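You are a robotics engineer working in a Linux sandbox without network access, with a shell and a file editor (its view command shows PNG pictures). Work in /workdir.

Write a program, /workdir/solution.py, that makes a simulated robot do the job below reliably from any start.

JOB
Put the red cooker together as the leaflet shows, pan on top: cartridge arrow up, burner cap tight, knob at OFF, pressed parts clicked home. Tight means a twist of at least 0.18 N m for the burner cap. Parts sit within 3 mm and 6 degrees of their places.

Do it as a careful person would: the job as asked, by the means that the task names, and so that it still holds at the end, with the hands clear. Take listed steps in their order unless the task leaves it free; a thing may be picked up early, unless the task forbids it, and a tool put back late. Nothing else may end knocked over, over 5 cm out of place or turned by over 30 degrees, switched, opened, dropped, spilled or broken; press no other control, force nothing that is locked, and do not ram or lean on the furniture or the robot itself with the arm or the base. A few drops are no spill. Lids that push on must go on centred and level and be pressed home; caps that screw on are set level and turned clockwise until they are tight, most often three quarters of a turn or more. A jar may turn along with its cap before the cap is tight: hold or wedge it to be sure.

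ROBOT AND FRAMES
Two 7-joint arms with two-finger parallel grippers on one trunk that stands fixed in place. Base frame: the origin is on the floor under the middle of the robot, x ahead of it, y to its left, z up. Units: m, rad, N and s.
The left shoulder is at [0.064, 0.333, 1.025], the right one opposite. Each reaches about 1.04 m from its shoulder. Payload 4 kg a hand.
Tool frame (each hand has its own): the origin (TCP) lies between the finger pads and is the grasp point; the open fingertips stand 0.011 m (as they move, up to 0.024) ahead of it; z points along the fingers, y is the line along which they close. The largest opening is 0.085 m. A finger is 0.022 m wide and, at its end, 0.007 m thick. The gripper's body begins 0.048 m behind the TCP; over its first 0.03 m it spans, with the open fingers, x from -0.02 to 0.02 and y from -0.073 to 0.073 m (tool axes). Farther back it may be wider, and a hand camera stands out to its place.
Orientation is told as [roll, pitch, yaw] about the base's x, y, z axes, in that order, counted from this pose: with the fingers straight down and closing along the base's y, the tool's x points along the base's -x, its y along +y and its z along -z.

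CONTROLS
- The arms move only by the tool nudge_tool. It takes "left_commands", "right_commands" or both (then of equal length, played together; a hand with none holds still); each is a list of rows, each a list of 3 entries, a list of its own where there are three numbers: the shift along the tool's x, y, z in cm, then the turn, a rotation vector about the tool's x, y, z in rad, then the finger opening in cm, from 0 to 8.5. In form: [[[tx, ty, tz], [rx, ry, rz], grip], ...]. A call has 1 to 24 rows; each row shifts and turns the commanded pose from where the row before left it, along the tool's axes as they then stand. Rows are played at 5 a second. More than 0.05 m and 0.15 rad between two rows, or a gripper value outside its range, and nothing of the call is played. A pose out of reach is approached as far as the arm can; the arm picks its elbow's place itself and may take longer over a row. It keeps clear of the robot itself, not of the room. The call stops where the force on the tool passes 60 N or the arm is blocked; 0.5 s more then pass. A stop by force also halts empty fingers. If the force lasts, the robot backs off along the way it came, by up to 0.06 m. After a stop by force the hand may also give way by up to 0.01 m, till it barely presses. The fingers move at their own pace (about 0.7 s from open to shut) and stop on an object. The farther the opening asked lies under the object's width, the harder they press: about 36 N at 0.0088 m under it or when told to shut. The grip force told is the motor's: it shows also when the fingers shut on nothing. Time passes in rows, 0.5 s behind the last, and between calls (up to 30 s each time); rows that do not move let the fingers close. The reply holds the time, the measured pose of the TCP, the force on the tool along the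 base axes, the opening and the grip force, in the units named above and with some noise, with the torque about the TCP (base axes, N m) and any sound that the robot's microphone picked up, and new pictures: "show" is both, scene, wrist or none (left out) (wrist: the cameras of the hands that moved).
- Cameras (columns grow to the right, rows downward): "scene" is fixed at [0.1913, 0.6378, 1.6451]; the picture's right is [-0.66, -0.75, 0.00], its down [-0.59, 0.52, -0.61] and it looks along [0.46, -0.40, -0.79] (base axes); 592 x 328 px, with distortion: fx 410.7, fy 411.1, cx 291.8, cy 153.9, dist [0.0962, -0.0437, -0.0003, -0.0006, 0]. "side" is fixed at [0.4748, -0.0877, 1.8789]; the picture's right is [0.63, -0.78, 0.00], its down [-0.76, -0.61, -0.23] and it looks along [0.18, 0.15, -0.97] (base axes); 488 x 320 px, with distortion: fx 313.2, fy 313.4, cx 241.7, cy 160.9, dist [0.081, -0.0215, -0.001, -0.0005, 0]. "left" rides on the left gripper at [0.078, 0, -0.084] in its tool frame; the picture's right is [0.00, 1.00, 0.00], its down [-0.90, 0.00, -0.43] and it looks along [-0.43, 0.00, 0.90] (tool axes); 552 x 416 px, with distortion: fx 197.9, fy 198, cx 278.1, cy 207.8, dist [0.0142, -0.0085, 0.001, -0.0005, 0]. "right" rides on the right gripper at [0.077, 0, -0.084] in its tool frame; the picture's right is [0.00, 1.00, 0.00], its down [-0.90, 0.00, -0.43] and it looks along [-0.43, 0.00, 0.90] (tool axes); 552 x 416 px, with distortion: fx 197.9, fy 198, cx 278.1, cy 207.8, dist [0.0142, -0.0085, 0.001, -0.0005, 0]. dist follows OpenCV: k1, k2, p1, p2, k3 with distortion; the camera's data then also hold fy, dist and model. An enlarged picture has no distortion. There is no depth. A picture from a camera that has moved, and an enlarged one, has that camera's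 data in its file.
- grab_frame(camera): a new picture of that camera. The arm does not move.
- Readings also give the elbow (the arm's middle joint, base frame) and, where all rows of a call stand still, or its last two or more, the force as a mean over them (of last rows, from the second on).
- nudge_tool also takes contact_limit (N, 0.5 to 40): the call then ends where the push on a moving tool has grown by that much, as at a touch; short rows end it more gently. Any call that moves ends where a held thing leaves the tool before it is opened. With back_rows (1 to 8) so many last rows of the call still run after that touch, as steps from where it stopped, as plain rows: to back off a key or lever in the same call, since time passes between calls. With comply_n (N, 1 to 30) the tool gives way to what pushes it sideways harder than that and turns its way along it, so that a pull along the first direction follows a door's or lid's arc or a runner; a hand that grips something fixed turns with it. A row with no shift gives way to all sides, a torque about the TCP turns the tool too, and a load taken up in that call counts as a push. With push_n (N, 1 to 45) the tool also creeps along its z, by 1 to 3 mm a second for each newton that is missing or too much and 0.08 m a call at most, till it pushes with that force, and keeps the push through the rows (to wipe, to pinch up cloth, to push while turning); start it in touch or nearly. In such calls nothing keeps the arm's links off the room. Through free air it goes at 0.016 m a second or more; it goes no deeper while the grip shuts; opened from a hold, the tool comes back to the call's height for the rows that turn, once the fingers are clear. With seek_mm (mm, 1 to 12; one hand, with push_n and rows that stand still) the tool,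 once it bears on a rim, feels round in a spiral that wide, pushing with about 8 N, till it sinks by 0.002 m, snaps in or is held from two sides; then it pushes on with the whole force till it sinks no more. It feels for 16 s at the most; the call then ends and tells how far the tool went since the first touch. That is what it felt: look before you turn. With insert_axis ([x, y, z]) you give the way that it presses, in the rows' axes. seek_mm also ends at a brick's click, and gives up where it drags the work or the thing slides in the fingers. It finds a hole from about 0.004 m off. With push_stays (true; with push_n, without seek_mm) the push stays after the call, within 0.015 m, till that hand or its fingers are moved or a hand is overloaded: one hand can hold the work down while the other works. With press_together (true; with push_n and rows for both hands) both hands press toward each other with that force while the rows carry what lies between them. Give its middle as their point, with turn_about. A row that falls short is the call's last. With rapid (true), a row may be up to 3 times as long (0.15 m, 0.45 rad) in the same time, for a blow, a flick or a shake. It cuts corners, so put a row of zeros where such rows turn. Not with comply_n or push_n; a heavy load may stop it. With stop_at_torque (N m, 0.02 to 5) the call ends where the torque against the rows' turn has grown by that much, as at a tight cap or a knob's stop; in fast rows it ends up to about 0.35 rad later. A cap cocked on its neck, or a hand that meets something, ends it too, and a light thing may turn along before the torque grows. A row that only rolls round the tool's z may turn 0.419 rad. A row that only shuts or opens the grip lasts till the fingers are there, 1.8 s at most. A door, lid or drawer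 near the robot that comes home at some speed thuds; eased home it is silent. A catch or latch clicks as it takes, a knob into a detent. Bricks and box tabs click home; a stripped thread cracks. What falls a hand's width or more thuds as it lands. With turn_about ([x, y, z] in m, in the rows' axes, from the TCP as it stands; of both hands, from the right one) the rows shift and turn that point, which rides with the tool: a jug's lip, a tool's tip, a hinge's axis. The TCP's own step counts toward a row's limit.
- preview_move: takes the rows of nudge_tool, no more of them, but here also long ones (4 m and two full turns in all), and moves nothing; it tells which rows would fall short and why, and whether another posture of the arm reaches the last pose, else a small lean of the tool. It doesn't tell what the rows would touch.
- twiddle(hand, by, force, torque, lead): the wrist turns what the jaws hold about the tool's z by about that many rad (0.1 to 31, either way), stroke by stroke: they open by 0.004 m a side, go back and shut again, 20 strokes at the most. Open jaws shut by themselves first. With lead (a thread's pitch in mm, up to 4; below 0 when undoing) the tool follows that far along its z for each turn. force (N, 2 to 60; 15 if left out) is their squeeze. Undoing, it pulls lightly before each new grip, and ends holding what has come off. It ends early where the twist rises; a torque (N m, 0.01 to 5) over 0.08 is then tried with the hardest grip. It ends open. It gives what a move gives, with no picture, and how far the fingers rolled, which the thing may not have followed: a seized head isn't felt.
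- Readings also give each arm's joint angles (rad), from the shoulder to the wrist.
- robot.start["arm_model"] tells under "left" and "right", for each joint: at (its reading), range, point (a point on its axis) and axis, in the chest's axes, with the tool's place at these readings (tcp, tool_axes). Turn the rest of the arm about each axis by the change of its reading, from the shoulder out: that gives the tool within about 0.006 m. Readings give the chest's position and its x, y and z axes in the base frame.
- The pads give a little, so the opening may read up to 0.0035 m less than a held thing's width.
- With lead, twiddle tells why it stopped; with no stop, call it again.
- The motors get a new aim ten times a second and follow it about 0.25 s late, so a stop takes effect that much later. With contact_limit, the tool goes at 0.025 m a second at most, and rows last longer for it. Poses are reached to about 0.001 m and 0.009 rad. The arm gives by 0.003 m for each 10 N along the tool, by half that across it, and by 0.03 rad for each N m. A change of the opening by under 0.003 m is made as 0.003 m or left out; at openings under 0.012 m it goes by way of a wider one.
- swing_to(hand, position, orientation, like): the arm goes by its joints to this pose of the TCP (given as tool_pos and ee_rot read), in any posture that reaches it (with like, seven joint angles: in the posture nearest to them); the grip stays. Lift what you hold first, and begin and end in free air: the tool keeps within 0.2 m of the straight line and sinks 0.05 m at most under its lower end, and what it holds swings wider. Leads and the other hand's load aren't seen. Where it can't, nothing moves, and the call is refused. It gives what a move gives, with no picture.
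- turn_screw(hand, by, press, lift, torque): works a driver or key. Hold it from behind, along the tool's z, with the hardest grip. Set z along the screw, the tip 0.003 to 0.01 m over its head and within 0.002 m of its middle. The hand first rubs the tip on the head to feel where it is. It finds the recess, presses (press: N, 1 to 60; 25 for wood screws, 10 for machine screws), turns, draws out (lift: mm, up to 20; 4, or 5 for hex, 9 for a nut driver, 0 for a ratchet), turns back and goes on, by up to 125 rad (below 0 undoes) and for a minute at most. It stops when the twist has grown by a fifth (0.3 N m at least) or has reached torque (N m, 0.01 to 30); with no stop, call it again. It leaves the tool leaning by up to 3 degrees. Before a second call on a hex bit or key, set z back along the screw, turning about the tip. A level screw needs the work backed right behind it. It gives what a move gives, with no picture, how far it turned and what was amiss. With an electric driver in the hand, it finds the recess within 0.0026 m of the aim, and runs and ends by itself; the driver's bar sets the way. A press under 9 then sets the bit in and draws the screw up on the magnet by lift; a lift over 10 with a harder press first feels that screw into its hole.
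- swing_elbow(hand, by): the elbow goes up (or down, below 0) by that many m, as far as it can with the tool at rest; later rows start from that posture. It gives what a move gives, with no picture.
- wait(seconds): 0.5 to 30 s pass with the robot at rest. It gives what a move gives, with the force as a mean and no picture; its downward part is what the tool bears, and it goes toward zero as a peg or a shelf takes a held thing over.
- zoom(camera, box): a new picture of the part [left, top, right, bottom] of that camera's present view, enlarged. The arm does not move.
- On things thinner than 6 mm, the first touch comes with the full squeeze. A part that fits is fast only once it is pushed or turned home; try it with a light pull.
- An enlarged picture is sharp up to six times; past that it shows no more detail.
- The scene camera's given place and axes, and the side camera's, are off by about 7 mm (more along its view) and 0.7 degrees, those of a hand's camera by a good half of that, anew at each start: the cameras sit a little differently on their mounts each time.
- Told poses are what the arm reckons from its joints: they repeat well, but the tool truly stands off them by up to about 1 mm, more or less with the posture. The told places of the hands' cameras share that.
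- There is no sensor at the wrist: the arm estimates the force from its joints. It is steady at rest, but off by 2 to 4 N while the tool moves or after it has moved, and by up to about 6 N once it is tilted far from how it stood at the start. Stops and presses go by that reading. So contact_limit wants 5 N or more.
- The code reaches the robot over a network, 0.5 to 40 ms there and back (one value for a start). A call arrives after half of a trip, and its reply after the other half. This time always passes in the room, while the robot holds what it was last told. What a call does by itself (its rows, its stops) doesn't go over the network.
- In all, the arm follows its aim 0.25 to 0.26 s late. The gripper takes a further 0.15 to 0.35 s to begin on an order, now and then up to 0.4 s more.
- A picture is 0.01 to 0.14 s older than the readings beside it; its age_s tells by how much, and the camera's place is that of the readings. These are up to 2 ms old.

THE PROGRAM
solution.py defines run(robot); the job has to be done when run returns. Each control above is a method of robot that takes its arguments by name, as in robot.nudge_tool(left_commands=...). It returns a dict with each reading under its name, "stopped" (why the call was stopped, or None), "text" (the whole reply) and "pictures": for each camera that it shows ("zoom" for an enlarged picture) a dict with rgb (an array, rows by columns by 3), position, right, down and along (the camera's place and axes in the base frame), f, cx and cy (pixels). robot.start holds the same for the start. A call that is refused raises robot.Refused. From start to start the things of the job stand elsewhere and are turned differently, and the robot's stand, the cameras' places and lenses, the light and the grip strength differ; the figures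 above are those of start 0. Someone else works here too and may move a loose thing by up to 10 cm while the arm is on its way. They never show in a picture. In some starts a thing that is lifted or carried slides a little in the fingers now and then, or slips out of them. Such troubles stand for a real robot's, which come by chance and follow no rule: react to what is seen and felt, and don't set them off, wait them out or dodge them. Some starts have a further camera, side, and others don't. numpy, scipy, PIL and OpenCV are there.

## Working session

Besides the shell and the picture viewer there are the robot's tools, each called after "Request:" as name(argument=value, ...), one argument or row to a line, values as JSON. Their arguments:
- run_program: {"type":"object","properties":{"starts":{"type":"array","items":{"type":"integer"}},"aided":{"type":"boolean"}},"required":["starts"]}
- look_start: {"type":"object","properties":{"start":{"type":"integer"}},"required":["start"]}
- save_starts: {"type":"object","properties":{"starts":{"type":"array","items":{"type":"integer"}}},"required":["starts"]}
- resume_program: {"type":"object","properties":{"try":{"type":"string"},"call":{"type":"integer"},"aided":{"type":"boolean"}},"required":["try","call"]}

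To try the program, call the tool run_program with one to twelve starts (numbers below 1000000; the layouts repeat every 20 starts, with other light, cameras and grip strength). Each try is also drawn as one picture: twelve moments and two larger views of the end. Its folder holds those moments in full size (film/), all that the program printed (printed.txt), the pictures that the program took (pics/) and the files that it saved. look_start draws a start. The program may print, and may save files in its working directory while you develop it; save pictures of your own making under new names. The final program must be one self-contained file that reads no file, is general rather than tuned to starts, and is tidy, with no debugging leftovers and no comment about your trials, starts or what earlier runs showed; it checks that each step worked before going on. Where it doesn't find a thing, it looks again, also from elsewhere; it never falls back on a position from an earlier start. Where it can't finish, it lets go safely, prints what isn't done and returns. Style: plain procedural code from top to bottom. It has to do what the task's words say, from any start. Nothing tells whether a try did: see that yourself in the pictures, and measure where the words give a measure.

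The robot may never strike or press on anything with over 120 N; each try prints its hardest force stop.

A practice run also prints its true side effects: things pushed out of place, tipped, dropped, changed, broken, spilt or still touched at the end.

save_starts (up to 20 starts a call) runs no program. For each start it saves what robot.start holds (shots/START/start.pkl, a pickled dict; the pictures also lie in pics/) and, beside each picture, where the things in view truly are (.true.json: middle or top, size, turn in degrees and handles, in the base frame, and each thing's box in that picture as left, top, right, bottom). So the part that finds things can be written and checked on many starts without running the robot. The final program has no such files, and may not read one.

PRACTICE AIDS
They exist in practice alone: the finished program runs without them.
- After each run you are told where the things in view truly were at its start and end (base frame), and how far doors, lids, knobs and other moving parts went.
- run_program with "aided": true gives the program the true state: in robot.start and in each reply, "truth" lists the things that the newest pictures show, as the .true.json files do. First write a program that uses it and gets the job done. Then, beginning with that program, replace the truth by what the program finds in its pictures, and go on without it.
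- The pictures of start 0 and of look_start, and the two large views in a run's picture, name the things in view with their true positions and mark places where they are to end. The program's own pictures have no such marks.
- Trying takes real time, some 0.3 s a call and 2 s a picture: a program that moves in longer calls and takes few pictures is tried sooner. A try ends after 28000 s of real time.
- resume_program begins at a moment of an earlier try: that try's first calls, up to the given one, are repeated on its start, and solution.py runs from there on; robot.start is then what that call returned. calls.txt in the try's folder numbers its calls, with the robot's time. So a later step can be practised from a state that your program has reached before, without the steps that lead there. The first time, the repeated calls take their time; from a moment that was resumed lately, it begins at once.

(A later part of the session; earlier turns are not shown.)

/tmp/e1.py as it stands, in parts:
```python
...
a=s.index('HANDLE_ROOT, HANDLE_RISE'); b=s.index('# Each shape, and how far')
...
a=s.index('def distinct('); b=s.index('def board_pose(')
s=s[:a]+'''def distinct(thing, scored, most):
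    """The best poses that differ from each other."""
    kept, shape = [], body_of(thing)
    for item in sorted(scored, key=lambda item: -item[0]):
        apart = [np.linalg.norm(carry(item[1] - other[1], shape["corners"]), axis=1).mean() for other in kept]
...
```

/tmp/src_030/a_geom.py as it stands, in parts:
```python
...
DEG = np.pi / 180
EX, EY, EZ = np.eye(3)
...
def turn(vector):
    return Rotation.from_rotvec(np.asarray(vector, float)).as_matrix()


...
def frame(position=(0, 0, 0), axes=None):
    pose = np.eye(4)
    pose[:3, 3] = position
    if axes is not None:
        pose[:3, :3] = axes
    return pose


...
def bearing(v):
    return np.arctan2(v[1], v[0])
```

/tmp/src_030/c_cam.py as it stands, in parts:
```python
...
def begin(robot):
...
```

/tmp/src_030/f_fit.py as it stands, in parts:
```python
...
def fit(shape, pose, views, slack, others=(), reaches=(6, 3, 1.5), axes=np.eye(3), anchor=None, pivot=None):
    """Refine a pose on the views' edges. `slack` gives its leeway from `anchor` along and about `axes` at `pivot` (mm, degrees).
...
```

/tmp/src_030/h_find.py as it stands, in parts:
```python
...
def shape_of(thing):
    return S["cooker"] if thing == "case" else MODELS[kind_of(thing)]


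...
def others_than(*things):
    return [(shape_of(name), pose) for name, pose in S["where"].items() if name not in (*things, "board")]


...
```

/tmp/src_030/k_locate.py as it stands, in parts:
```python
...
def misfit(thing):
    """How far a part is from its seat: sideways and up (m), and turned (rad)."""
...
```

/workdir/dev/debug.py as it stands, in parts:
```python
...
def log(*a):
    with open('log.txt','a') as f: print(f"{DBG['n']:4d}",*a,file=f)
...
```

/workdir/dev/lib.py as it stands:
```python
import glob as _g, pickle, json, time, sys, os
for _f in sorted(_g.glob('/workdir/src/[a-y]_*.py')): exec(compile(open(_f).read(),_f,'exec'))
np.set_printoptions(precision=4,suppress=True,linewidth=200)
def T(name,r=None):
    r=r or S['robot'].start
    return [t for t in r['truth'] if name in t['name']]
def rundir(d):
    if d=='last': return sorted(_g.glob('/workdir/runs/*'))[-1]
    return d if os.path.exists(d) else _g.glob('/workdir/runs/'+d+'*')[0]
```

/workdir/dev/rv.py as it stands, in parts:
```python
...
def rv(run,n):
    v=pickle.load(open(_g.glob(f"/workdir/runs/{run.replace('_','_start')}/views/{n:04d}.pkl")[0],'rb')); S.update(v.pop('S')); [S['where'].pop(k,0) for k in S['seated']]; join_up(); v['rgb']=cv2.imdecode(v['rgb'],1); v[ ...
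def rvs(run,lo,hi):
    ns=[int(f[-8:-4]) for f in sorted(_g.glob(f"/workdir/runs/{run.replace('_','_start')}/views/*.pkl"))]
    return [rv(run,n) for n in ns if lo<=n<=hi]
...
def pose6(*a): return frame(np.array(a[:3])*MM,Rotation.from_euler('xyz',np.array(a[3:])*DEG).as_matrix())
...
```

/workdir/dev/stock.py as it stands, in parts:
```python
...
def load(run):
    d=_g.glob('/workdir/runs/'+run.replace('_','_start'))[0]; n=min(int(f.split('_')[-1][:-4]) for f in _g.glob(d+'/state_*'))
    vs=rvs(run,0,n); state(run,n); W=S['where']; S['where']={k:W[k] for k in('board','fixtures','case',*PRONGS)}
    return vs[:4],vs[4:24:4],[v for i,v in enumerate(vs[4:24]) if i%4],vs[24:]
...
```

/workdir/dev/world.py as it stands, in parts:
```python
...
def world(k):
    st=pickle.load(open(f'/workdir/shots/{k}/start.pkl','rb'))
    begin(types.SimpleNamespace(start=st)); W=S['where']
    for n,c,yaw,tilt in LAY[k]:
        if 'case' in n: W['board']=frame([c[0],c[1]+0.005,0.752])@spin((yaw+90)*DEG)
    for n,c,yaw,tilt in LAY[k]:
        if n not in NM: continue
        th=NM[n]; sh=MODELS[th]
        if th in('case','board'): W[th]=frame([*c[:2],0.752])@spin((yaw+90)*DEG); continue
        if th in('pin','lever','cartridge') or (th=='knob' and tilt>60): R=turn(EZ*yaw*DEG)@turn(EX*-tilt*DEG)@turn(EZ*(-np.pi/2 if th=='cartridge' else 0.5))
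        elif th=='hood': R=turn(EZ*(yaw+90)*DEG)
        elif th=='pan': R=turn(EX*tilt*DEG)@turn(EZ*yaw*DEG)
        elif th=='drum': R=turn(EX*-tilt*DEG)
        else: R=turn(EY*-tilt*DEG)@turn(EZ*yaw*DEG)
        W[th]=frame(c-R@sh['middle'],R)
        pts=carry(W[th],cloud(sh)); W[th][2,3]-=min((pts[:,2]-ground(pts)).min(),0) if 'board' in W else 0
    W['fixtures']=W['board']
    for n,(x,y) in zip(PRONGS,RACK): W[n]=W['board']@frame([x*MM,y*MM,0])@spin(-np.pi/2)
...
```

```bash
cd /workdir; cat dev/sm; python3 dev/sm 030 | cut -c1-170 | head -70
```

```text
#!/usr/bin/env python3
# sm run [starts]: only the unusual lines of the logs
import sys,glob,re
import numpy as np
for d in sorted(glob.glob(f'/workdir/runs/{sys.argv[1]}_start*'),key=lambda d:int(d.split('start')[-1])):
    if sys.argv[2:] and d.split('start')[-1] not in sys.argv[2:]: continue
    try: L=open(d+'/log.txt').read().split('\n')
    except FileNotFoundError: continue
    print('##',d.split('/')[-1]); seq=''; stock=True
    for l in L:
        s=re.sub(r'\s+',' ',l.replace('nudge_tool ','').replace("'contact_limit': ",'cl').replace('stopped in row','row')).strip(); w=s.split(' ')
        if len(w)<2: continue
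        show=False
        if w[1]=='=====':
            stock=False
            if 'False' in s: show=True
        elif w[1]=='PLAN':
            if 'None' in s: show=True
            else: seq+=' '+(w[2][:4] if w[2]!='prong' else 'p'+w[3])+':'+re.search(r"\('(.)",s)[1]+re.search(r'tilt (\d+)',s)[1]+('' if "'seat'" in s else '>')
        elif w[1]=='hold':
            m=re.search(r'shift \[(.*?)\] turn \[(.*?)\] (\S+)',s); a=np.abs(np.array(m[1].split(),float)).max(); b=np.abs(np.array(m[2].split(),float)).max()
            show="False" in s or a>2.8 or b>3 or float(m[3])<0.33
        elif w[1]=='case':
            v=np.array(w[4:10],float); show='False' in s or abs(v[:2]).max()>2 or float(w[-3])<0.36
        elif w[1]=='best':
            sc=[float(x) for x in re.findall(r' (0\.\d\d)(?= )',s)]; show='False' in s[:30] or max(sc or [0])<0.48 or (len(sc)>1 and abs(sc[0]-sc[1])<0.04 and w[2]!="hood")
        elif w[1]=='spot': show=not stock or float(w[-2])<0.45
        elif w[1]=='took': show='False' in s
        elif w[1]=='home?':
            v=np.array(re.search(r'\[(.*?)\]',s)[1].split(),float); show='False' in s or v[0]>1.8 or abs(v[1])>2 or v[2]>3
        elif w[1]=='NOTE': show='sought' in s and 'pin' not in s or ('fastened' in s and w[3] in('pin','cap','lever','knob') and 'True' not in s)
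        elif w[1] in('mount',): show=False
        elif w[1]=='trueup': show='False' in s or min(map(float,w[-3:]))<0.5
        elif w[1].startswith('{cl'): show=(w[1] in('{cl14}','{cl8}','{cl10}') and 'TOUCH' in s) or 'thud' in s or 'left the' in s or (w[1] in('{cl5}','{cl6}') and 'TOUCH' not in s) or 'reach' in s or 'blocked' in s or (w[1]=="{cl40}" and "snap" not in s)
        elif w[1]=='twiddle': show='torque asked' not in s
        elif w[1]=='screwed': show='False' in s
        elif w[1].startswith("{'push_n"): show='snap' not in s and 'went since' not in s
        else: show=True
        if show: print('  ',s[:170])
    print('  ',seq)
## 030_start280
   512 hold pan True w 5.8 shift [-1. 0.1 3.6] turn [ 0.3 -4.3 0.7] 0.35 0.57 pic 80
   529 END real 1588 cpu 153 mem 290
    pin:r35 drum:l0 cap:l0 plat:l0 p1:l10 p2:l0 p3:l10 p4:l13 cart:r75 hood:r12 leve:l70> leve:l0 knob:l12 pan:r30
## 030_start283
   306 hold prong 3 True w 65.7 shift [ 1.2 -0.5 0.4] turn [ 0.5 4.1 -0.6] 0.67 0.72 pic 43
   422 took hood False w 31.6 t=827
   486 PLAN lever None 7s
   486 SHIFT lever ('left', 'rest 645.6 381.9 760.8 30.0 -90.0 0.0', 'cost 2.0', 'w 30/46/46', 'pick', '504.3 308.2 768.6 171.6 -0.5 -5.9') 2s
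   507 best lever 646.1 380.5 761.1 -152.0 -84.9 -179.3 |case -36.2 304.8 9.4 -152.0 -84.9 -179.6 0.47 1s pic 77
   507 best lever 646.1 380.5 761.1 102.6 -68.7 -72.8 |case -36.2 304.9 9.5 102.6 -68.7 -73.2 0.47 1s pic 78
   535 best lever 679.9 360.8 750.5 1.8 -0.1 -148.9 |case -2.6 285.0 -1.2 1.7 -0.1 -149.3 0.41 0s pic 81
   535 best lever 679.9 360.8 750.5 1.7 -0.1 -147.9 |case -2.6 285.0 -1.2 1.7 -0.1 -148.3 0.41 1s pic 82
   539 spot lever 679.5 361.5 749.5 -0.2 0.4 -0.6 [0.35, 0.26, 0.21] 0.39 0s
   543 best lever 679.8 361.0 750.3 -1.1 0.1 -6.0 |case -2.7 285.2 -1.3 -1.1 0.1 -6.4 0.45 1s pic 83
   543 best lever 679.7 361.0 750.3 -1.3 -0.0 -12.2 |case -2.8 285.1 -1.3 -1.3 -0.0 -12.6 0.45 1s pic 84
   640 END real 1877 cpu 199 mem 293
    pin:l70> pin:r15 drum:l0 cap:l0 plat:l0 p1:l10 p2:l0 p3:l13> p3:l10 p4:l13 cart:r75 hood:r12> hood:r12> hood:r12 leve:r45> leve:l0 knob:l12 pan:r15
## 030_start286
   47 spot pin 751.5 -387.7 746.5 180.0 -90.0 0.0 [0.0, 0.0, 0.0] 0.0 22s
   78 PLAN pin None 10s
   78 SHIFT pin ('left', 'rest 776.7 353.9 758.5 -150.0 -90.0 0.0', 'cost 5.4', 'w 40/56/56', 'pick', '842.8 268.5 776.7 179.8 -12.9 -17.6') 2s
   350 hold prong 3 True w 65.7 shift [ 1.8 -0.4 0.4] turn [ 0.6 4.5 -0.7] 0.67 0.74 pic 45
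   514 PLAN lever None 8s
   514 SHIFT lever ('right', 'rest 724.8 -139.4 761.5 30.0 -90.0 0.0', 'cost 1.1', 'w 24/40/40', 'pick', '505.7 82.7 767.2 178.2 -28.0 -0.2') 1s
   551 hold lever True w 17.7 shift [-3.3 -0.6 5.5] turn [ 0.4 -3.9 0.4] 0.50 0.66 pic 80
   660 home? pan True [2.1 0.2 0.5]
   661 END real 1891 cpu 198 mem 288
    pin:l110> pin:l35 drum:l0 cap:l0 plat:l0 p1:l10 p2:l0 p3:l13> p3:l10 p4:l13 cart:r75 hood:r12> hood:r12 leve:l55> leve:r0 knob:r12 pan:r30
## 030_start287
   61 hold pin True w 12.2 shift [-1.1 -0.6 6.6] turn [ -0.3 -19.9 -2.6] 0.46 0.63 pic 2
   410 NOTE sought hood -0.6 [-0.2 1.8]
   419 home? hood True [ 2.2 -0.2 0.8]
   425 PLAN lever None 8s
   425 SHIFT lever ('left', 'rest 603.3 332.2 761.0 30.0 -90.0 0.0', 'cost 2.2', 'w 30/41/46', 'pick', '642.5 235.6 780.1 179.7 -13.2 -61.0') 5s
   492 NOTE sought lever 0.0 [0.5 0.9]
   599 END real 1776 cpu 183 mem 293
    pin:l90> pin:l35 drum:l0 cap:l0 plat:l0 p1:l10 p2:l0 p3:l10 p4:l13 cart:r75 hood:r0 leve:r55> leve:l0 knob:r60> knob:l12 pan:r15
## 030_start289
   53 PLAN pin None 14s
   53 SHIFT pin None 11s
   53 RAKE pin ('left', 'cost 9.7', '689.9 336.6 777.1 -180.0 0.0 0.7', '689.1 396.6 777.1 -180.0 0.0 0.7') 1s
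   360 hold prong 4 True w 65.1 shift [ 0.9 0.1 -4.6] turn [0.6 2.7 0.3] 0.44 0.78 pic 51
   416 took hood False w 32.1 t=826
   474 home? hood False [ 0.8 0.1 179.7]
   531 best lever 698.8 454.3 751.2 -0.2 -0.4 -77.1 |case 26.3 330.1 -0.3 -0.2 -0.4 -78.0 0.47 0s pic 80
   531 best lever 698.9 454.3 751.2 -0.6 -0.2 -13.3 |case 26.3 330.1 -0.4 -0.6 -0.2 -14.1 0.47 1s pic 81
   558 best lever 597.3 57.0 814.8 -3.3 3.9 7.6 |case -79.6 -65.4 63.6 -3.3 3.9 6.9 0.47 1s pic 85
   558 best lever 597.4 57.1 814.7 -4.0 2.1 -17.6 |case -79.6 -65.3 63.6 -4.0 2.1 -18.2 0.46 1s pic 86
   558 home? lever True [1.5 0. 4.5]
   655 END real 1991 cpu 216 mem 301
    pin:l110> pin:l45 drum:l0 cap:l0 plat:l0 p1:l10 p2:l0 p3:l0 p4:l13 cart:r75 hood:r12> hood:r12> hood:r12 hood:l0 leve:l55> leve:l0 knob:l12 pan:r3> pan:l3
## 030_start291
   356 NOTE sought cartridge 18.8 [-1.1 -1.6]
   358 hold cartridge True w 64.8 shift [-0.2 -0.1 0.7] turn [1.2 6. 0.3] 0.48 0.74 pic 53
   423 NOTE sought hood -0.3 [ 1. -0.1]
   481 best lever 718.9 478.8 751.3 -0.2 0.3 -12.8 |case 40.4 406.0 -0.6 -0.2 0.3 -13.4 0.47 1s pic 75
   481 best lever 718.9 478.8 751.3 -0.3 0.3 -12.8 |case 40.4 406.0 -0.6 -0.3 0.3 -13.5 0.47 1s pic 76
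   581 END real 1744 cpu 168 mem 299
    pin:l35 drum:l10 cap:l0 plat:l0 p1:l10 p2:l0 p3:l10 p4:l13 cart:r75 hood:r12> hood:r12 leve:l90> leve:l45> leve:l0 knob:r12 pan:r15
## 030_start292
   117 {cl14} F [-0.6 0.5 -0.8] w 40.3 | row 6 : the held thing left the tool; the commanded pose is now the measured one
   117 hold drum False w 40.3 shift [0. 0. 0.] turn [0. 0. 0.] 0.00 0.00 pic False
   118 LOST drum
   154 best cap 557.1 428.8 766.9 14.5 1.4 -8.9 |case -140.2 343.2 14.6 14.5 1.4 -8.5 0.06 0s pic 17
   154 best cap 557.2 430.3 768.2 13.0 -4.0 -4.6 |case -140.1 344.7 15.9 13.0 -4.0 -4.3 0.07 1s pic 18
   158 spot cap 580.2 388.4 752.3 1.4 1.1 7.7 [] 0.72 0s
   174 hold cap True w 55.1 shift [0.7 0. 4.9] turn [-0.4 0.8 -0.5] 0.50 0.71 pic 21
   448 hold hood True w 16.0 shift [-0.4 -0.3 3.7] turn [ 0.4 -0.2 0.1] 0.61 0.75 pic 66
   596 NOTE sought knob 1.6 [-1.3 -0.3]
```

View /workdir/runs/030_start289/film.png

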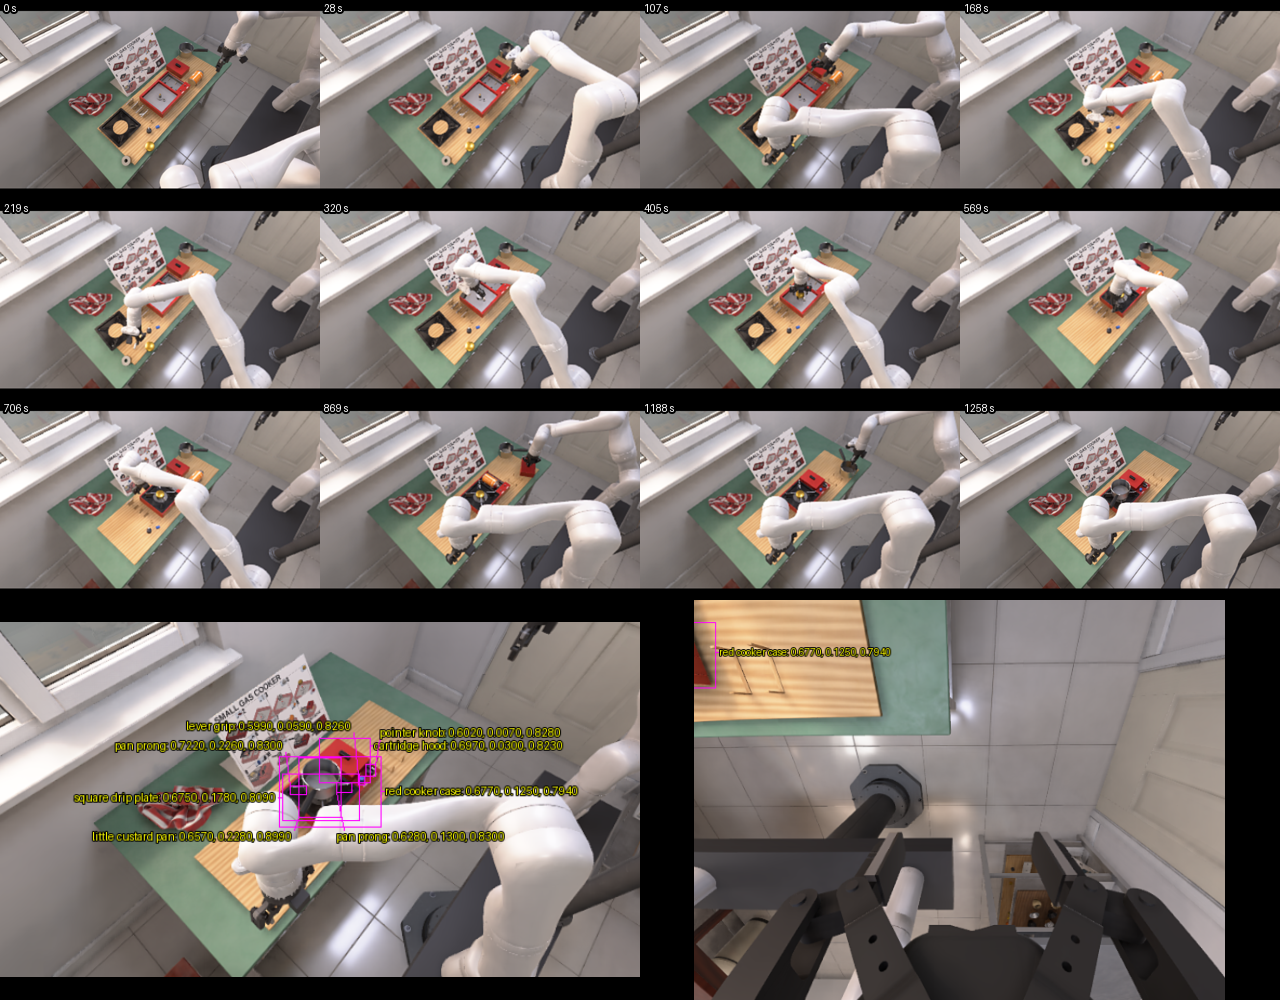

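```bash
cd /workdir; W=170 dev/lg 030_289 400 512 | grep -v "nudge_tool" | head -50; grep -n -i -A12 '"hood"\|^HOOD' src/e_parts.py | head -40
```

```text
 408 best cartridge 761.9 31.2 800.7 118.9 -89.9 -117.9 |case 83.9 -95.3 49.3 120.4 -89.9 -120.5 0.67 3s pic 59
 408 case True moved 0.1 -0.7 0.4 -0.0 -0.0 -0.2 to [676.3 124.2 751.8] 0.64 pic 60
 408 home? cartridge True [1. 0.2 0.1]
 408 ===== cartridge True call 408 t=811 real 1386
 413 best hood 754.8 -113.7 750.8 -0.4 -0.3 -179.2 |case 74.8 -239.1 -0.9 -0.4 -0.3 180.0 0.77 1s pic 61
 413 PLAN hood ('right', 'rest 587.5 -266.0 751.9 0.0 0.0 120.0', 'cost 6.5', 'tilt 12', 'w 15/31/31', 'lean 12') 0s
 416 took hood False w 32.1 t=826
 422 best hood 758.3 -83.2 752.0 -0.0 -0.2 -178.0 |case 78.8 -208.7 0.2 -0.0 -0.2 -178.8 0.64 1s pic 62
 422 PLAN hood ('right', 'rest 587.5 -266.0 751.9 0.0 0.0 120.0', 'cost 6.5', 'tilt 12', 'w 15/31/31', 'lean 12') 0s
 430 took hood True w 15.9 t=857
 431 {cl14} F [-0.2 0.1 -2.6] w 15.9 | 
 432 hold hood True w 15.9 shift [-0.2 0.1 0.3] turn [-0.1 0.3 -0.2] 0.69 0.69 pic 63
 434 hold hood True w 15.9 shift [0.2 0.1 0.3] turn [ 0.1 -0.4 0.2] 0.72 0.74 pic 64
 438 {cl5} F [-0.5 -1.9 0.3] w 15.9 | row 5 : TOUCH
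 446 best hood 587.6 -266.5 751.2 -0.0 -0.1 120.3 |case -94.7 -389.3 -0.6 -0.0 -0.1 119.4 0.81 1s pic 65
 446 PLAN hood ('right', 'seat', 'cost 0.2', 'tilt 12', 'w 15/31/31', 'lean 12') 0s
 454 took hood True w 15.9 t=894
 455 {cl14} F [ 0.5 -0.9 -3.2] w 15.9 | 
 456 hold hood True w 15.9 shift [ 0.2 -0.1 -0.1] turn [ 0.2 -0.3 -0.1] 0.74 0.75 pic 66
 460 hold hood True w 15.9 shift [-0.3 0. -0.4] turn [ 0. -0. -0.4] 0.70 0.70 pic 67
 461 case True moved -0.1 0.8 -0.3 -0.0 0.0 0.2 to [676.2 125. 751.5] 0.60 pic 68
 465 {cl6} F [-2.1 -0.7 -0.9] w 15.9 | row 20 : TOUCH
 465 NOTE touch hood -0.1
 465 NOTE fastened hood None -0.1
 474 best hood 696.2 29.7 791.2 -0.1 -0.1 -179.3 |case 18.3 -95.6 39.8 -0.1 -0.1 179.7 0.80 1s pic 69
 474 case True moved 0.6 -0.3 -0.4 0.0 0.0 -0.1 to [676.7 124.7 751. ] 0.59 pic 70
 474 home? hood False [ 0.8 0.1 179.7]
 474 PLAN hood ('left', 'seat', 'cost 2.3', 'tilt 0', 'w 15/31/31', 'lean 0') 0s
 483 took hood True w 15.9 t=947
 484 {cl14} F [ 0.7 1.6 -1.2] w 15.9 | 
 485 hold hood True w 15.9 shift [ 0.4 -0.4 -0.4] turn [0.3 0.3 0.1] 0.61 0.66 pic 71
 490 hold hood True w 15.9 shift [-0.2 0.4 0.1] turn [-0.3 0.4 -0.2] 0.68 0.68 pic 72
 491 case True moved -0.3 -1.0 1.0 -0.0 -0.0 -0.2 to [676.5 123.8 752. ] 0.59 pic 73
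 495 {cl6} F [-0.3 -0.7 -0.6] w 15.9 | row 20 : TOUCH
 495 NOTE touch hood -0.3
 495 NOTE fastened hood None -0.3
 504 best hood 696.4 29.9 791.6 -0.1 -0.6 1.1 |case 18.6 -94.2 39.7 -0.1 -0.6 0.2 0.74 1s pic 74
 504 case True moved 0.7 0.1 -0.4 -0.0 0.0 -0.0 to [677.2 123.9 751.5] 0.61 pic 75
 504 home? hood True [ 0.5 -0. 0.6]
 504 ===== hood True call 504 t=986 real 1614
 509 best lever 549.2 328.1 760.2 124.7 -87.9 119.8 |case -125.1 206.0 8.6 124.8 -87.9 119.0 0.49 1s pic 76
 509 best lever 549.1 328.0 760.4 -92.0 18.4 -25.9 |case -125.2 205.8 8.8 -92.0 18.4 -26.8 0.51 1s pic 77
 509 PLAN lever ('left', 'rest 698.6 455.4 751.9 0.0 0.0 -90.0', 'cost 7.9', 'tilt 55', 'w 18/34/34', 'lean 37') 4s
79:HOOD = (block((-72.3, 72.3), (-50.8, 50.8), (24, 47)) + block((70, 72.3), (-50.8, 50.8), (0, 47))
80-        + block((-70.1, 72.3), (-50.8, -48), (0, 47)) + block((-70.1, 72.3), (48, 50.8), (0, 47))
81-        + block((-21.5, 21.5), (-7.7, 7.7), (47, 62.5)) + oblong((-21.5, 21.5), (-7.7, 7.7), 62)
82-        + oblong((-21.5, 21.5), (-7.7, 7.7), 47) + oblong((-72.3, 72.3), (-50.8, 50.8), 47)
83-        + line((-70.1, -50.8, 0), (72.3, -50.8, 0), (72.3, 50.8, 0), (-70.1, 50.8, 0)) + line((-72.3, -50.8, 24), (-72.3, 50.8, 24))
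84-        + [piece for y in (-50.8, 50.8) for piece in line((72.3, y, 0), (72.3, y, 47))
85-           + line((-72.3, y, 47), (-72.3, y, 24), (-70.1, y, 24), (-70.1, y, 0))]
86-        + painted(RED, oblong((-62, 62), (-41, 41), 47) + line((72.3, -40, 8), (72.3, 40, 8)))
87-        + painted(DARK, line((-18, 0, 62.5), (18, 0, 62.5))))
88-
89-BOWL = (turned((55, 0), (56, 3))
90-        + round_about(solid([(r * np.cos(a), r * np.sin(a), z) for r, z in ((55.4, 0), (57, 0), (57.7, 65.5), (60.2, 65.5))
91-                             for a in (-np.pi / 24, np.pi / 24)]), 24)
--
98:          "cap": (CAP, 3), "plate": (PLATE, 4), "prong": (PRONG, 2), "cartridge": (CARTRIDGE, 4), "hood": (HOOD, 4),
99-          "lever": (LEVER, 1.5), "knob": (KNOB, 2), "pan": (BOWL + HANDLE, 5), "bowl": (BOWL, 5), "handle": (HANDLE, 3)}
100-MODELS = {kind: model(*shape) for kind, shape in SHAPES.items()}
101-MODELS["fixtures"]["fine within"] = 0.33
```

```bash
cd /workdir; python3 - <<'E'
import cv2,numpy as np,glob
d='runs/030_start289/dbg/'
ims=[cv2.imread(glob.glob(d+f'{n:03d}_*')[0]) for n in (61,69,74)]
w=max(i.shape[1] for i in ims)
im=np.vstack([np.pad(i,((0,0),(0,w-i.shape[1]),(0,0))) for i in ims]); cv2.imwrite('v/a.jpg',im); print(im.shape)
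E
grep -ho "cartridge hood middle[^;]*" runs/0{25,26,27,29,30}_start*/*.txt | head -0; ls runs/030_start289
```

```text
(1251, 1104, 3)
calls.txt
dbg
film
film.png
log.txt
pics
printed.txt
replies.txt
solution.py
state_130.pkl
state_162.pkl
state_219.pkl
state_249.pkl
state_281.pkl
state_310.pkl
state_342.pkl
state_373.pkl
state_408.pkl
state_47.pkl
state_504.pkl
state_558.pkl
state_594.pkl
state_654.pkl
views
```

View /workdir/v/a.jpg

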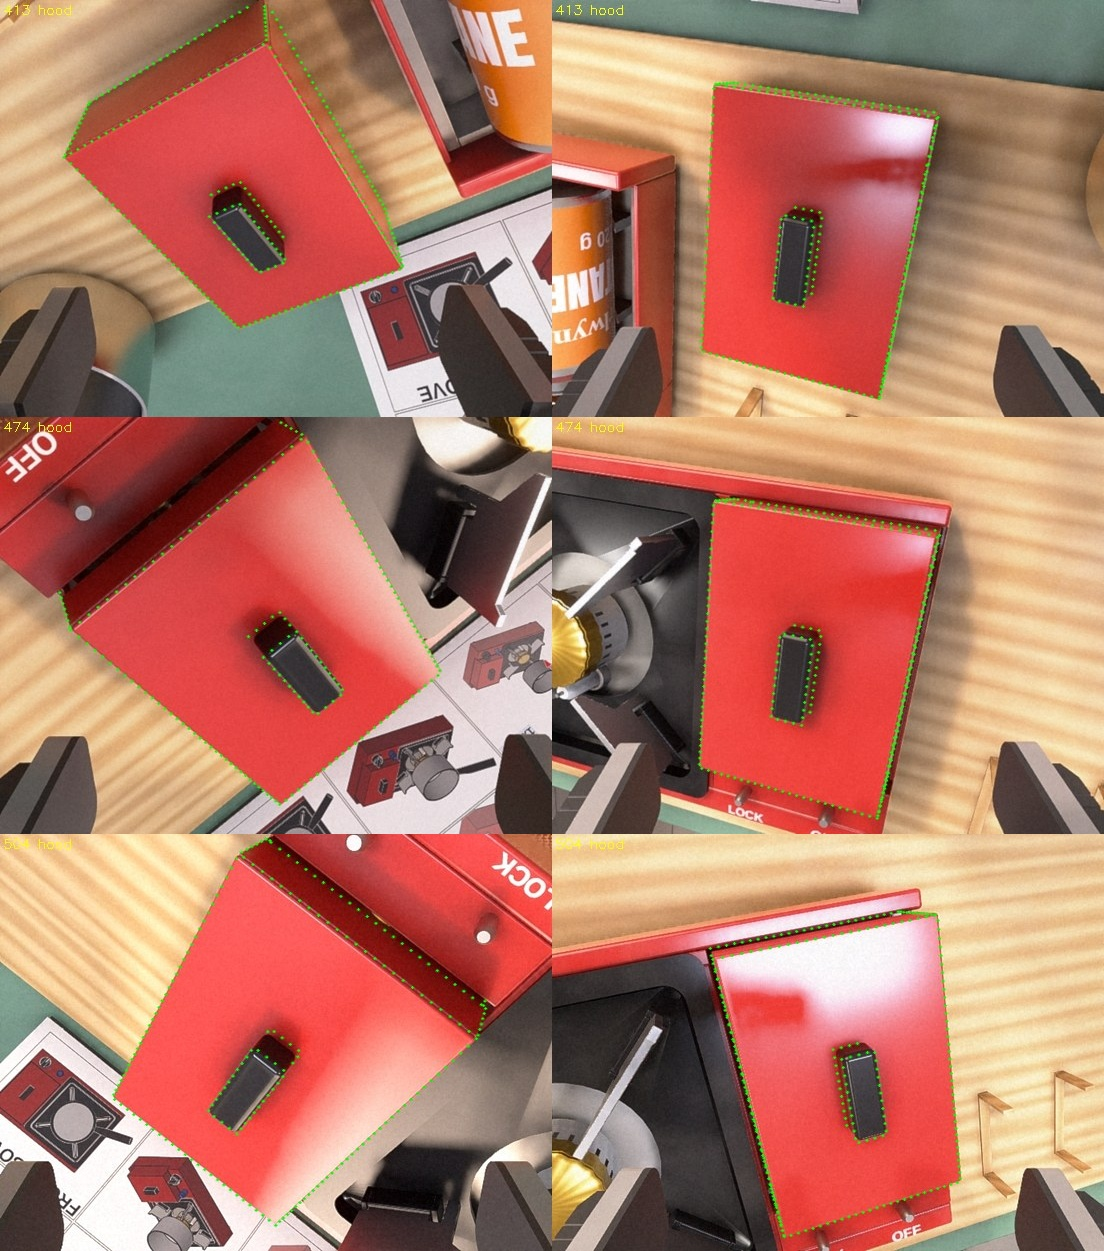

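```bash
cd /workdir; cat dev/rv.py dev/best.py; cat src/f_fit.py
```

```text
exec(open('/workdir/dev/lib.py').read()); exec(open('/workdir/dev/viz.py').read())
import warnings; warnings.filterwarnings('ignore')
def rv(run,n):
    v=pickle.load(open(_g.glob(f"/workdir/runs/{run.replace('_','_start')}/views/{n:04d}.pkl")[0],'rb')); S.update(v.pop('S')); [S['where'].pop(k,0) for k in S['seated']]; join_up(); v['rgb']=cv2.imdecode(v['rgb'],1); v['loads']=[(shape_of(t),v['tool']@h) for t,h in S['held'].items()]; return v
def rvs(run,lo,hi):
    ns=[int(f[-8:-4]) for f in sorted(_g.glob(f"/workdir/runs/{run.replace('_','_start')}/views/*.pkl"))]
    return [rv(run,n) for n in ns if lo<=n<=hi]
def state(run,n=None):
    fs=sorted(_g.glob(f"/workdir/runs/{run.replace('_','_start')}/state_*.pkl"),key=lambda f:int(f.split('_')[-1][:-4]))
    S.update(pickle.load(open(fs[-1] if n is None else [f for f in fs if f.endswith(f'_{n}.pkl')][0],'rb'))); [S['where'].pop(k,0) for k in S['seated']]; join_up()
def pose6(*a): return frame(np.array(a[:3])*MM,Rotation.from_euler('xyz',np.array(a[3:])*DEG).as_matrix())
def sideview(v,P,ur,vr,k,grid=5):
    e=carry(inverse(P),camera_pose(v)[:3,3]); return ortho(v,P@spin(bearing(e)),ur,vr,k,grid,ax=(1,2),flip=(1,-1))
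# replay the close looks: best.py run kinds...
exec(open('/workdir/dev/rv.py').read())
import re
def looks(r,kinds):
  for d in sorted(_g.glob(f'/workdir/runs/{r}*')):
    run=d.split('/')[-1].replace('start','')
    for l in open(d+'/log.txt'):
        m=re.match(r'\s*(\d+) best (\w+( \d)?) (.*?) \|case (.*) \d+s',l)
        if not m or (kinds and kind_of(m[2]) not in kinds): continue
        if max(map(float,m[5].split()[6:]))>0.56: continue
        n,th=int(m[1]),m[2]; vs=rvs(run,n-9,n); on=misfit(th)[0]<0.02
        yield run,n,th,(vs[-4::2] if on else vs[-2:]),on,m[5]
if sys.argv[0].endswith('best.py'):
  for run,n,th,vs,on,old in looks(sys.argv[1],sys.argv[2:]):
    mid=middle_of(th); c=np.r_[mid[:2],ground(mid)]; P,sc=best_pose(th,vs,c,S['where'][th],AT_REST); t=time.time(); Q,s2=best_pose(th,vs,c,P,TUMBLED)
    m=shape_of(th)['middle']
    print(run[4:],n,th,'%.2f %.2f'%(sc,s2),'d %.1f'%(np.linalg.norm(carry(P,m)-carry(Q,m))*1e3),'ax %.0f'%(angle_between(P[:3,2],Q[:3,2])/DEG),'%.0fs'%(time.time()-t),flush=True)


# ---------------------------------------------------------------- fitting shapes to pictures

def hand_in(view):
    return hand_model(round(view["opening"] / MM), False), view["tool"]


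def hidden(points, eye, shape, pose):
    """Which points the shape hides from the eye."""
    back = inverse(pose)
    eye, points = carry(back, eye), carry(back, points)
    way = unit(eye - points)
    along = np.maximum(((shape["middle"] - points) * way).sum(1, keepdims=True), 0)
    near = np.linalg.norm(points + along * way - shape["middle"], axis=1) < shape["radius"]
    covered = np.zeros(len(points), bool)
    if near.any():
        normals, offsets = shape["planes"][:, :3], shape["planes"][:, 3] + 0.25 * MM
        start = points[near] @ normals.T + offsets
        rate = eye @ normals.T + offsets - start
        share = -start / np.where(abs(rate) < 1e-9, 1e-9, rate)
        enter = np.maximum.reduceat(np.where(rate <= -1e-9, share, 0.004), shape["first"], axis=1)
        leave = np.minimum.reduceat(np.where(rate > -1e-9, share, 1), shape["first"], axis=1)
        covered[near] = (enter < leave).any(1)
    return covered


def edge_points(shape, pose, eye):
    """Points and tangents of the shape's lines and of its cones' outlines as seen from the eye."""
    points, tangents = [shape["points"]], [shape["tangents"]]
    local, last_end, last_angle = carry(inverse(pose), eye), None, None
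    for ends, radii, shares in shape["cones"]:
        length = np.linalg.norm(ends[1] - ends[0])
        axis = (ends[1] - ends[0]) / length
        height = (local - ends[0]) @ axis
        across = local - ends[0] - height * axis
        cosine = (radii[0] + (radii[1] - radii[0]) * height / length) / (np.linalg.norm(across) + 1e-9)
        angle, x, y = np.arccos(np.clip(cosine, -1, 1)), unit(across), np.cross(axis, unit(across))
        for side in (-1, 1):
            if abs(cosine) < 0.95:
                a, b = ends + radii[:, None] * (cosine * x + side * np.sin(angle) * y)
                points.append(a + shares * (b - a))
                tangents.append(np.tile(unit(b - a), (len(shares), 1)))
            if last_end == (*ends[0], radii[0]):
                arc = side * np.arange(min(angle, last_angle) + 0.1, max(angle, last_angle), 0.25)[:, None]
                points.append(ends[0] + radii[0] * (np.cos(arc) * x + np.sin(arc) * y))
                tangents.append(np.cos(arc) * y - np.sin(arc) * x)
        last_end, last_angle = (*ends[1], radii[1]), angle
    return carry(pose, np.vstack(points)), np.vstack(tangents) @ pose[:3, :3].T


def in_sight(view, shape, points, others):
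    """Which of a shape's points lie in the picture, hidden neither by the other things nor by the hand and its load."""
    pixels, camera = project(view, points), camera_pose(view)
    keep = ((pixels > 4) & (pixels < np.array(view["rgb"].shape[1::-1]) - 5)).all(1)
    keep &= (points - camera[:3, 3]) @ camera[:3, 2] > 0.02
    for other in [*others] + [near for near in (hand_in(view), *view["loads"]) if near[0] is not shape]:
        keep[keep] = ~hidden(points[keep], camera[:3, 3], *other)
    return keep


def facing_edges(view, shape, pose):
    """The edge points that face the camera, and their normals in the picture."""
    eye = camera_pose(view)[:3, 3]
    points, tangents = edge_points(shape, pose, eye)
    keep = ~hidden(points, eye, shape, pose) & (np.linalg.norm(np.cross(tangents, unit(points - eye)), axis=1) > 0.2)
    along = unit(project(view, points[keep] + 1e-4 * tangents[keep]) - project(view, points[keep]))
    return points[keep], along[:, ::-1] * [1, -1]


def facing_spots(view, shape, pose):
    spots = carry(pose, shape["spots"])
    keep = ~hidden(spots, camera_pose(view)[:3, 3], shape, pose)
    return spots[keep], shape["colours"][keep]


def sample(image, pixels):
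    flat = np.asarray(pixels, np.float32).reshape(len(pixels), -1, 2)
    values = cv2.remap(image, flat, None, cv2.INTER_LINEAR, borderMode=cv2.BORDER_REPLICATE)
    return values.reshape(*np.shape(pixels)[:-1], -1)


def shades(view):
    if "shades" not in view:
        view["shades"] = np.log(cv2.GaussianBlur(view["rgb"].astype(np.float32), (0, 0), 0.8) + 25)
    return view["shades"]


def tints(rgb):
    red, green, blue = np.moveaxis(np.log(cv2.blur(rgb.astype(np.float32), (3, 3)) + 12), 2, 0)
    return red - green, blue - green


def ramp(values, none, full):
    return np.clip((values - none) / (full - none), 0, 1)


def as_bytes(maps):
    return (255 * np.array(maps)).astype(np.uint8)


def colours(view):
    """How well each pixel goes with each of the named colours."""
    if "colours" not in view:
        red, blue = (tint - cast for tint, cast in zip(tints(view["rgb"]), S["cast"][view["hand"]]))
        level, strength = view["rgb"].mean(2), np.hypot(red, blue)
        green = ramp(red, -0.04, -0.11) * ramp(blue, 0.08, 0)
        view["colours"] = as_bytes([
            ramp(blue, -0.16, -0.24) * ramp(blue, -0.62, -0.5) * ramp(red, 0.03, 0.1) * ramp(red, 0.48, 0.38), green,
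            ramp(red + blue, 0.15, 0.35) * ramp(red, 0.15, 0.3), ramp(red, 0.33, 0.43) * ramp(blue, -0.35, -0.5),
            ramp(red + blue, -0.22, -0.38) * ramp(blue, -0.35, -0.5) * ramp(red, 0.56, 0.48), ramp(blue - red, 0.25, 0.45),
            ramp(level, 105, 70) * ramp(strength, 0.4, 0.25) * (1 - green * ramp(level, 40, 60)),
            ramp(level, 70, 105) * ramp(strength, 0.27, 0.17) * (1 - green)])
    return view["colours"]


def look_up(maps, layers, pixels):
    """Values (0 to 1) of stacked byte maps at the nearest pixels, and zero outside the picture."""
    columns, rows = np.moveaxis(np.rint(pixels).astype(np.int32), -1, 0)
    inside = (columns >= 0) & (columns < maps.shape[2]) & (rows >= 0) & (rows < maps.shape[1])
    return maps.ravel().take((layers * maps.shape[1] + rows) * maps.shape[2] + columns, mode="clip") * inside / np.float32(255)


def edges_across(view, pixels, normals, reach):
    """Offsets and strengths (0 to 1) of the best few picture edges along each normal."""
    steps = np.arange(-reach - 2, reach + 3)
    along = normals[:, None, None, ::-1] * [1, -1] * np.array([-3, -1.5, 0, 1.5, 3])[:, None]
    grid = pixels[:, None, None] + normals[:, None, None] * steps[:, None, None] + along
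    profile = sample(shades(view), grid).mean(2)
    slope = np.linalg.norm(profile[:, 2:] - profile[:, :-2], axis=2)
    before, middle, after = slope[:, :-2], slope[:, 1:-1], slope[:, 2:]
    peaks = np.where((middle >= before) & (middle > after), middle, 0)
    offsets = steps[2:-2] + 0.5 * (before - after) / np.minimum(before - 2 * middle + after, -1e-6) * (peaks > 0)
    best = np.argsort(-peaks, axis=1)[:, :6]
    peaks = np.take_along_axis(peaks, best, 1)
    return np.take_along_axis(offsets, best, 1), peaks ** 2 / (peaks ** 2 + 0.1 ** 2)


def measure_edges(view, shape, pose, others, reach):
    """Edge candidates in metres across each model edge, and the direction in which each is measured."""
    points, normals = facing_edges(view, shape, pose)
    keep = in_sight(view, shape, points, others)
    if keep.sum() < 6:
        return None
    points, normals, camera = points[keep], normals[keep], camera_pose(view)
    local = carry(inverse(camera), points)
    scale = view["f"] / local[:, 2]
    offsets, strengths = edges_across(view, project(view, points), normals, int(np.clip(reach * scale.mean(), 4, 40)))
    ways = np.c_[normals, -(normals * local[:, :2]).sum(1) / local[:, 2]] @ camera[:3, :3].T
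    return {"points": points, "ways": ways, "offsets": offsets / scale[:, None], "strengths": strengths,
            "pixel": 1 / scale, "unseen": (~keep).sum()}


def leverage(measure, middle, axes):
    """How the measured edges move as the thing shifts along the axes and turns about them."""
    return np.c_[measure["ways"] @ axes, np.cross(measure["points"] - middle, measure["ways"]) @ axes]


def nudged(pose, change, middle, axes):
    return frame(middle + axes @ change[:3], turn(axes @ change[3:])) @ frame(-middle) @ pose


def solve_edges(measures, slopes, leeway, prior, reach):
    """The change of the unknowns that brings most model edges onto picture edges."""
    offsets, strengths, pixel = (np.concatenate([m[key] for m in measures]) for key in ("offsets", "strengths", "pixel"))
    slopes, change, weight = np.vstack(slopes), np.zeros(len(prior)), np.diag(leeway ** -2.0)
    share = np.concatenate([np.full(len(m["pixel"]), min(1, 40 / len(m["pixel"]))) for m in measures])
    for width in reach * np.array([0.5, 0.4, 0.3, 0.22, 0.16, 0.12, 0.09, 0.07]):
        blur = np.maximum(width, np.hypot(pixel, 0.15 * MM))
        miss = offsets - (slopes @ change)[:, None]
        belief = strengths * np.exp(-0.5 * (miss / blur[:, None]) ** 2)
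        total = belief.sum(1)
        trust = share * total / (total + 0.15) / (pixel ** 2 + (0.2 * MM) ** 2)
        pull = (belief * miss).sum(1) / (total + 1e-12)
        change += np.linalg.solve((slopes.T * trust) @ slopes + weight, slopes.T @ (trust * pull) - weight @ (prior + change))
    return change


def likeness(shape, poses, views, others):
    """How well the views show the shape's edges and colours at the poses, from 0 to 1."""
    hits, count, paint = 0, 5, {}
    for view, pose in zip(views, poses):
        measure = measure_edges(view, shape, pose, others, 1.5 * MM)
        if measure:
            blur = np.hypot(1.2 * measure["pixel"], 0.35 * MM)[:, None]
            weights = 1 - 0.85 * (unit(measure["ways"]) @ view.get("fixed along", np.zeros(3))) ** 2
            hits += weights @ (measure["strengths"] * np.exp(-0.5 * (measure["offsets"] / blur) ** 2)).max(1)
            count += weights.sum() + min(0.1 * measure["unseen"], 10) * weights.mean()
        spots, names = facing_spots(view, shape, pose)
        keep = in_sight(view, shape, spots, others)
        for name, value in zip(names[keep], look_up(colours(view), names[keep], project(view, spots[keep]))):
            paint.setdefault(name, []).append(value)
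    shares = [(np.sum(values) + 0.7) / (len(values) + 1) for values in paint.values()]
    return float(hits / count * (0.5 + 0.5 * np.mean(shares or [0.7])))


def fit(shape, pose, views, slack, others=(), reaches=(6, 3, 1.5), axes=np.eye(3), anchor=None, pivot=None):
    """Refine a pose on the views' edges. `slack` gives its leeway from `anchor` along and about `axes` at `pivot` (mm, degrees).

    Earlier views may shift a little against the last, as the arm's readings do. Returns the pose and its likeness.
    """
    anchor, pivot = pose if anchor is None else anchor, shape["middle"] if pivot is None else pivot
    leeway = np.r_[np.multiply(slack, [MM] * 3 + [DEG] * 3), np.full(3 * len(views) - 3, 0.5 * MM), np.full(3, 1e-6)]
    drift = np.zeros((len(views), 3))
    for reach in reaches:
        middle, measures, slopes = carry(pose, pivot), [], []
        for k, view in enumerate(views):
            measure = measure_edges(view, shape, shifted(pose, drift[k]), others, reach * MM)
            if measure:
                slope = np.zeros((len(measure["ways"]), len(leeway)))
                slope[:, :6] = leverage(measure, middle, axes)
                slope[:, 6 + 3 * k:9 + 3 * k] = measure["ways"]
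                measures.append(measure)
                slopes.append(slope)
        if not measures:
            return pose, 0.0
        prior = np.r_[(middle - carry(anchor, pivot)) @ axes, turn_vector(pose @ inverse(anchor)) @ axes, drift.ravel()]
        change = solve_edges(measures, slopes, leeway, prior, reach * MM)
        pose = nudged(pose, change[:6], middle, axes)
        drift += change[6:].reshape(-1, 3)
    return pose, likeness(shape, [shifted(pose, shift) for shift in drift], views, others)


def edge_maps(view, tolerance):
    """For eight directions, how strong an edge lies within `tolerance` pixels of each pixel."""
    reach = int(np.clip(round(tolerance), 1, 25))
    across, down = (cv2.Sobel(shades(view), cv2.CV_32F, dx, 1 - dx, scale=0.25) for dx in (1, 0))
    xx, xy, yy = (np.einsum("ijk,ijk->ij", a, b) for a, b in ((across, across), (across, down), (down, down)))
    angles = np.arange(8, dtype=np.float32)[:, None, None] * np.float32(np.pi / 8)
    power = np.maximum(np.cos(angles) ** 2 * xx + np.sin(2 * angles) * xy + np.sin(angles) ** 2 * yy, 0)
    strength = as_bytes(power / (power + 0.17 ** 2) * np.square(np.square(power / (power.max(0) + 1e-9))))
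    disc = cv2.getStructuringElement(cv2.MORPH_ELLIPSE, (2 * reach + 1,) * 2)
    return np.array([cv2.blur(cv2.dilate(layer, disc), (reach | 1,) * 2) for layer in strength])


def scan(view, shape, poses, shifts, tolerance):
    """A rough likeness for each of the poses moved by each of the shifts."""
    back, mean = inverse(camera_pose(view)), shifts.mean(0)
    moved = ((shifts - mean) @ back[:3, :3].T).astype(np.float32)[:, None]
    distance = carry(back @ shifted(poses[0], mean), shape["middle"])[2]
    edges, scores = edge_maps(view, tolerance * view["f"] / max(distance, 0.05)), []

    def values(maps, layers, points, most):
        thin = slice(None, None, len(points) // most + 1)
        local = carry(back, points[thin]).astype(np.float32) + moved
        pixels = np.float32(view["f"]) * local[..., :2] / np.maximum(local[..., 2:], 0.01) + np.float32(view["centre"])
        return look_up(maps, layers[thin], pixels).sum(1) / max(local.shape[1], 1)

    for pose in poses:
        points, normals = facing_edges(view, shape, shifted(pose, mean))
        spots, names = facing_spots(view, shape, shifted(pose, mean))
        paint = [values(colours(view), names[names == name], spots[names == name], 24) for name in set(names)]
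        directions = np.rint(np.arctan2(normals[:, 1], normals[:, 0]) * 8 / np.pi).astype(int) % 8
        scores.append(values(edges, directions, points, 70) * (0.3 + 0.7 * np.mean(paint or [0.7], axis=0)))
    return np.array(scores)


def grid(*steps):
    return np.array(list(itertools.product(*steps)), float)
```

```bash
cd /workdir; cat > dev/hood.py <<'E'
exec(open('/workdir/dev/rv.py').read())
import re,types
for d in sorted(_g.glob('/workdir/runs/0[23]*')):
    run=d.split('/')[-1].replace('start','')
    if run[:3] not in sys.argv[1:]: continue
    k=int(run[4:])%20; begin(types.SimpleNamespace(start=pickle.load(open(f'/workdir/shots/{k}/start.pkl','rb')))); out=run
    for l in open(d+'/log.txt'):
        m=re.match(r'\s*(\d+) best hood (.*?) \|case (.*) (\S+) \d+s',l)
        if not m or float(m[4])<0.42: continue
        n=int(m[1]); vs=rvs(run,n-9,n); on=misfit('hood')[0]<0.02; vs=vs[-4::2] if on else vs[-2:]
        P=pose6(*map(float,m[2].split())); mid=shape_of('hood')['middle']
        sc=[fit(shape_of('hood'),w,vs,(6,6,6,15,15,15),others_than('hood'),(4,2.5,1.5))[1] for w in (P,P@frame(mid,turn(EZ*np.pi))@frame(-mid))]
        out+=' %s%.0f:%.2f/%+.2f'%('S' if on else '',bearing(P[:3,0])/DEG,sc[0],sc[0]-sc[1])
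    print(out,flush=True)
E
timeout 550 python3 dev/hood.py 026 027 029 030
```

```text
026_240 -7:0.75/+0.06 S-1:0.68/+0.00
026_241 180:0.69/+0.03 -60:0.76/+0.09 S0:0.67/+0.03
026_242 180:0.70/+0.02 -90:0.84/+0.11 S-1:0.70/+0.01
026_244 178:0.76/+0.09 120:0.83/+0.13 S-2:0.65/+0.02
026_245 180:0.63/+0.01 90:0.79/+0.10 S20:0.66/-0.00
026_248 -180:0.64/+0.03 90:0.80/+0.11
026_249 -179:0.63/+0.03 120:0.86/+0.14 S0:0.68/+0.02
026_250 179:0.69/+0.02 121:0.69/+0.08 S-1:0.65/+0.01
027_243 -180:0.73/+0.05 -90:0.76/+0.03 S0:0.68/-0.01
027_246 177:0.77/+0.02 90:0.83/+0.13 S-1:0.69/-0.01
027_247 161:0.65/+0.10 S0:0.74/-0.01
027_251 174:0.76/+0.05 120:0.76/+0.12 S2:0.78/-0.00
027_252 180:0.62/+0.05 -90:0.78/+0.08 S-0:0.62/+0.01
027_253 180:0.72/+0.08 S0:0.73/-0.02
027_254 -180:0.72/+0.02 90:0.83/+0.10 S1:0.79/-0.01
027_255 179:0.66/+0.05 -90:0.81/+0.15 S-1:0.63/+0.02
029_256 5:0.81/+0.07
029_257 174:0.81/+0.11 S-0:0.67/+0.00
029_263 -180:0.71/+0.04 -90:0.79/+0.05 S1:0.78/-0.00
029_266 180:0.71/+0.02 -90:0.82/+0.13 S-0:0.76/+0.01
029_267
029_269 -179:0.70/+0.06 120:0.84/+0.13 S2:0.77/+0.04
029_271 173:0.78/+0.06 170:0.66/+0.09 S0:0.76/-0.01
029_275 179:0.72/+0.04 -90:0.83/+0.15 S-1:0.73/-0.01 S-0:0.68/+0.07
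030_280 -7:0.75/+0.05 S-1:0.69/+0.01
030_283 -180:0.75/+0.04 -179:0.77/+0.08 -90:0.79/+0.04 S0:0.77/+0.00
030_286 180:0.64/+0.05 -90:0.84/+0.15 S0:0.76/-0.01
030_287 161:0.67/+0.10 S0:0.78/+0.02
030_289 -179:0.76/+0.08 -178:0.63/+0.05 120:0.81/+0.13 S-179:0.79/+0.02 S1:0.75/+0.00
030_291 174:0.77/+0.07 -90:0.82/+0.10 S1:0.78/-0.00
030_292 180:0.65/+0.02 -90:0.81/+0.07 S0:0.71/+0.03
030_295 179:0.69/+0.04 -90:0.75/+0.12 S-1:0.66/+0.02
```

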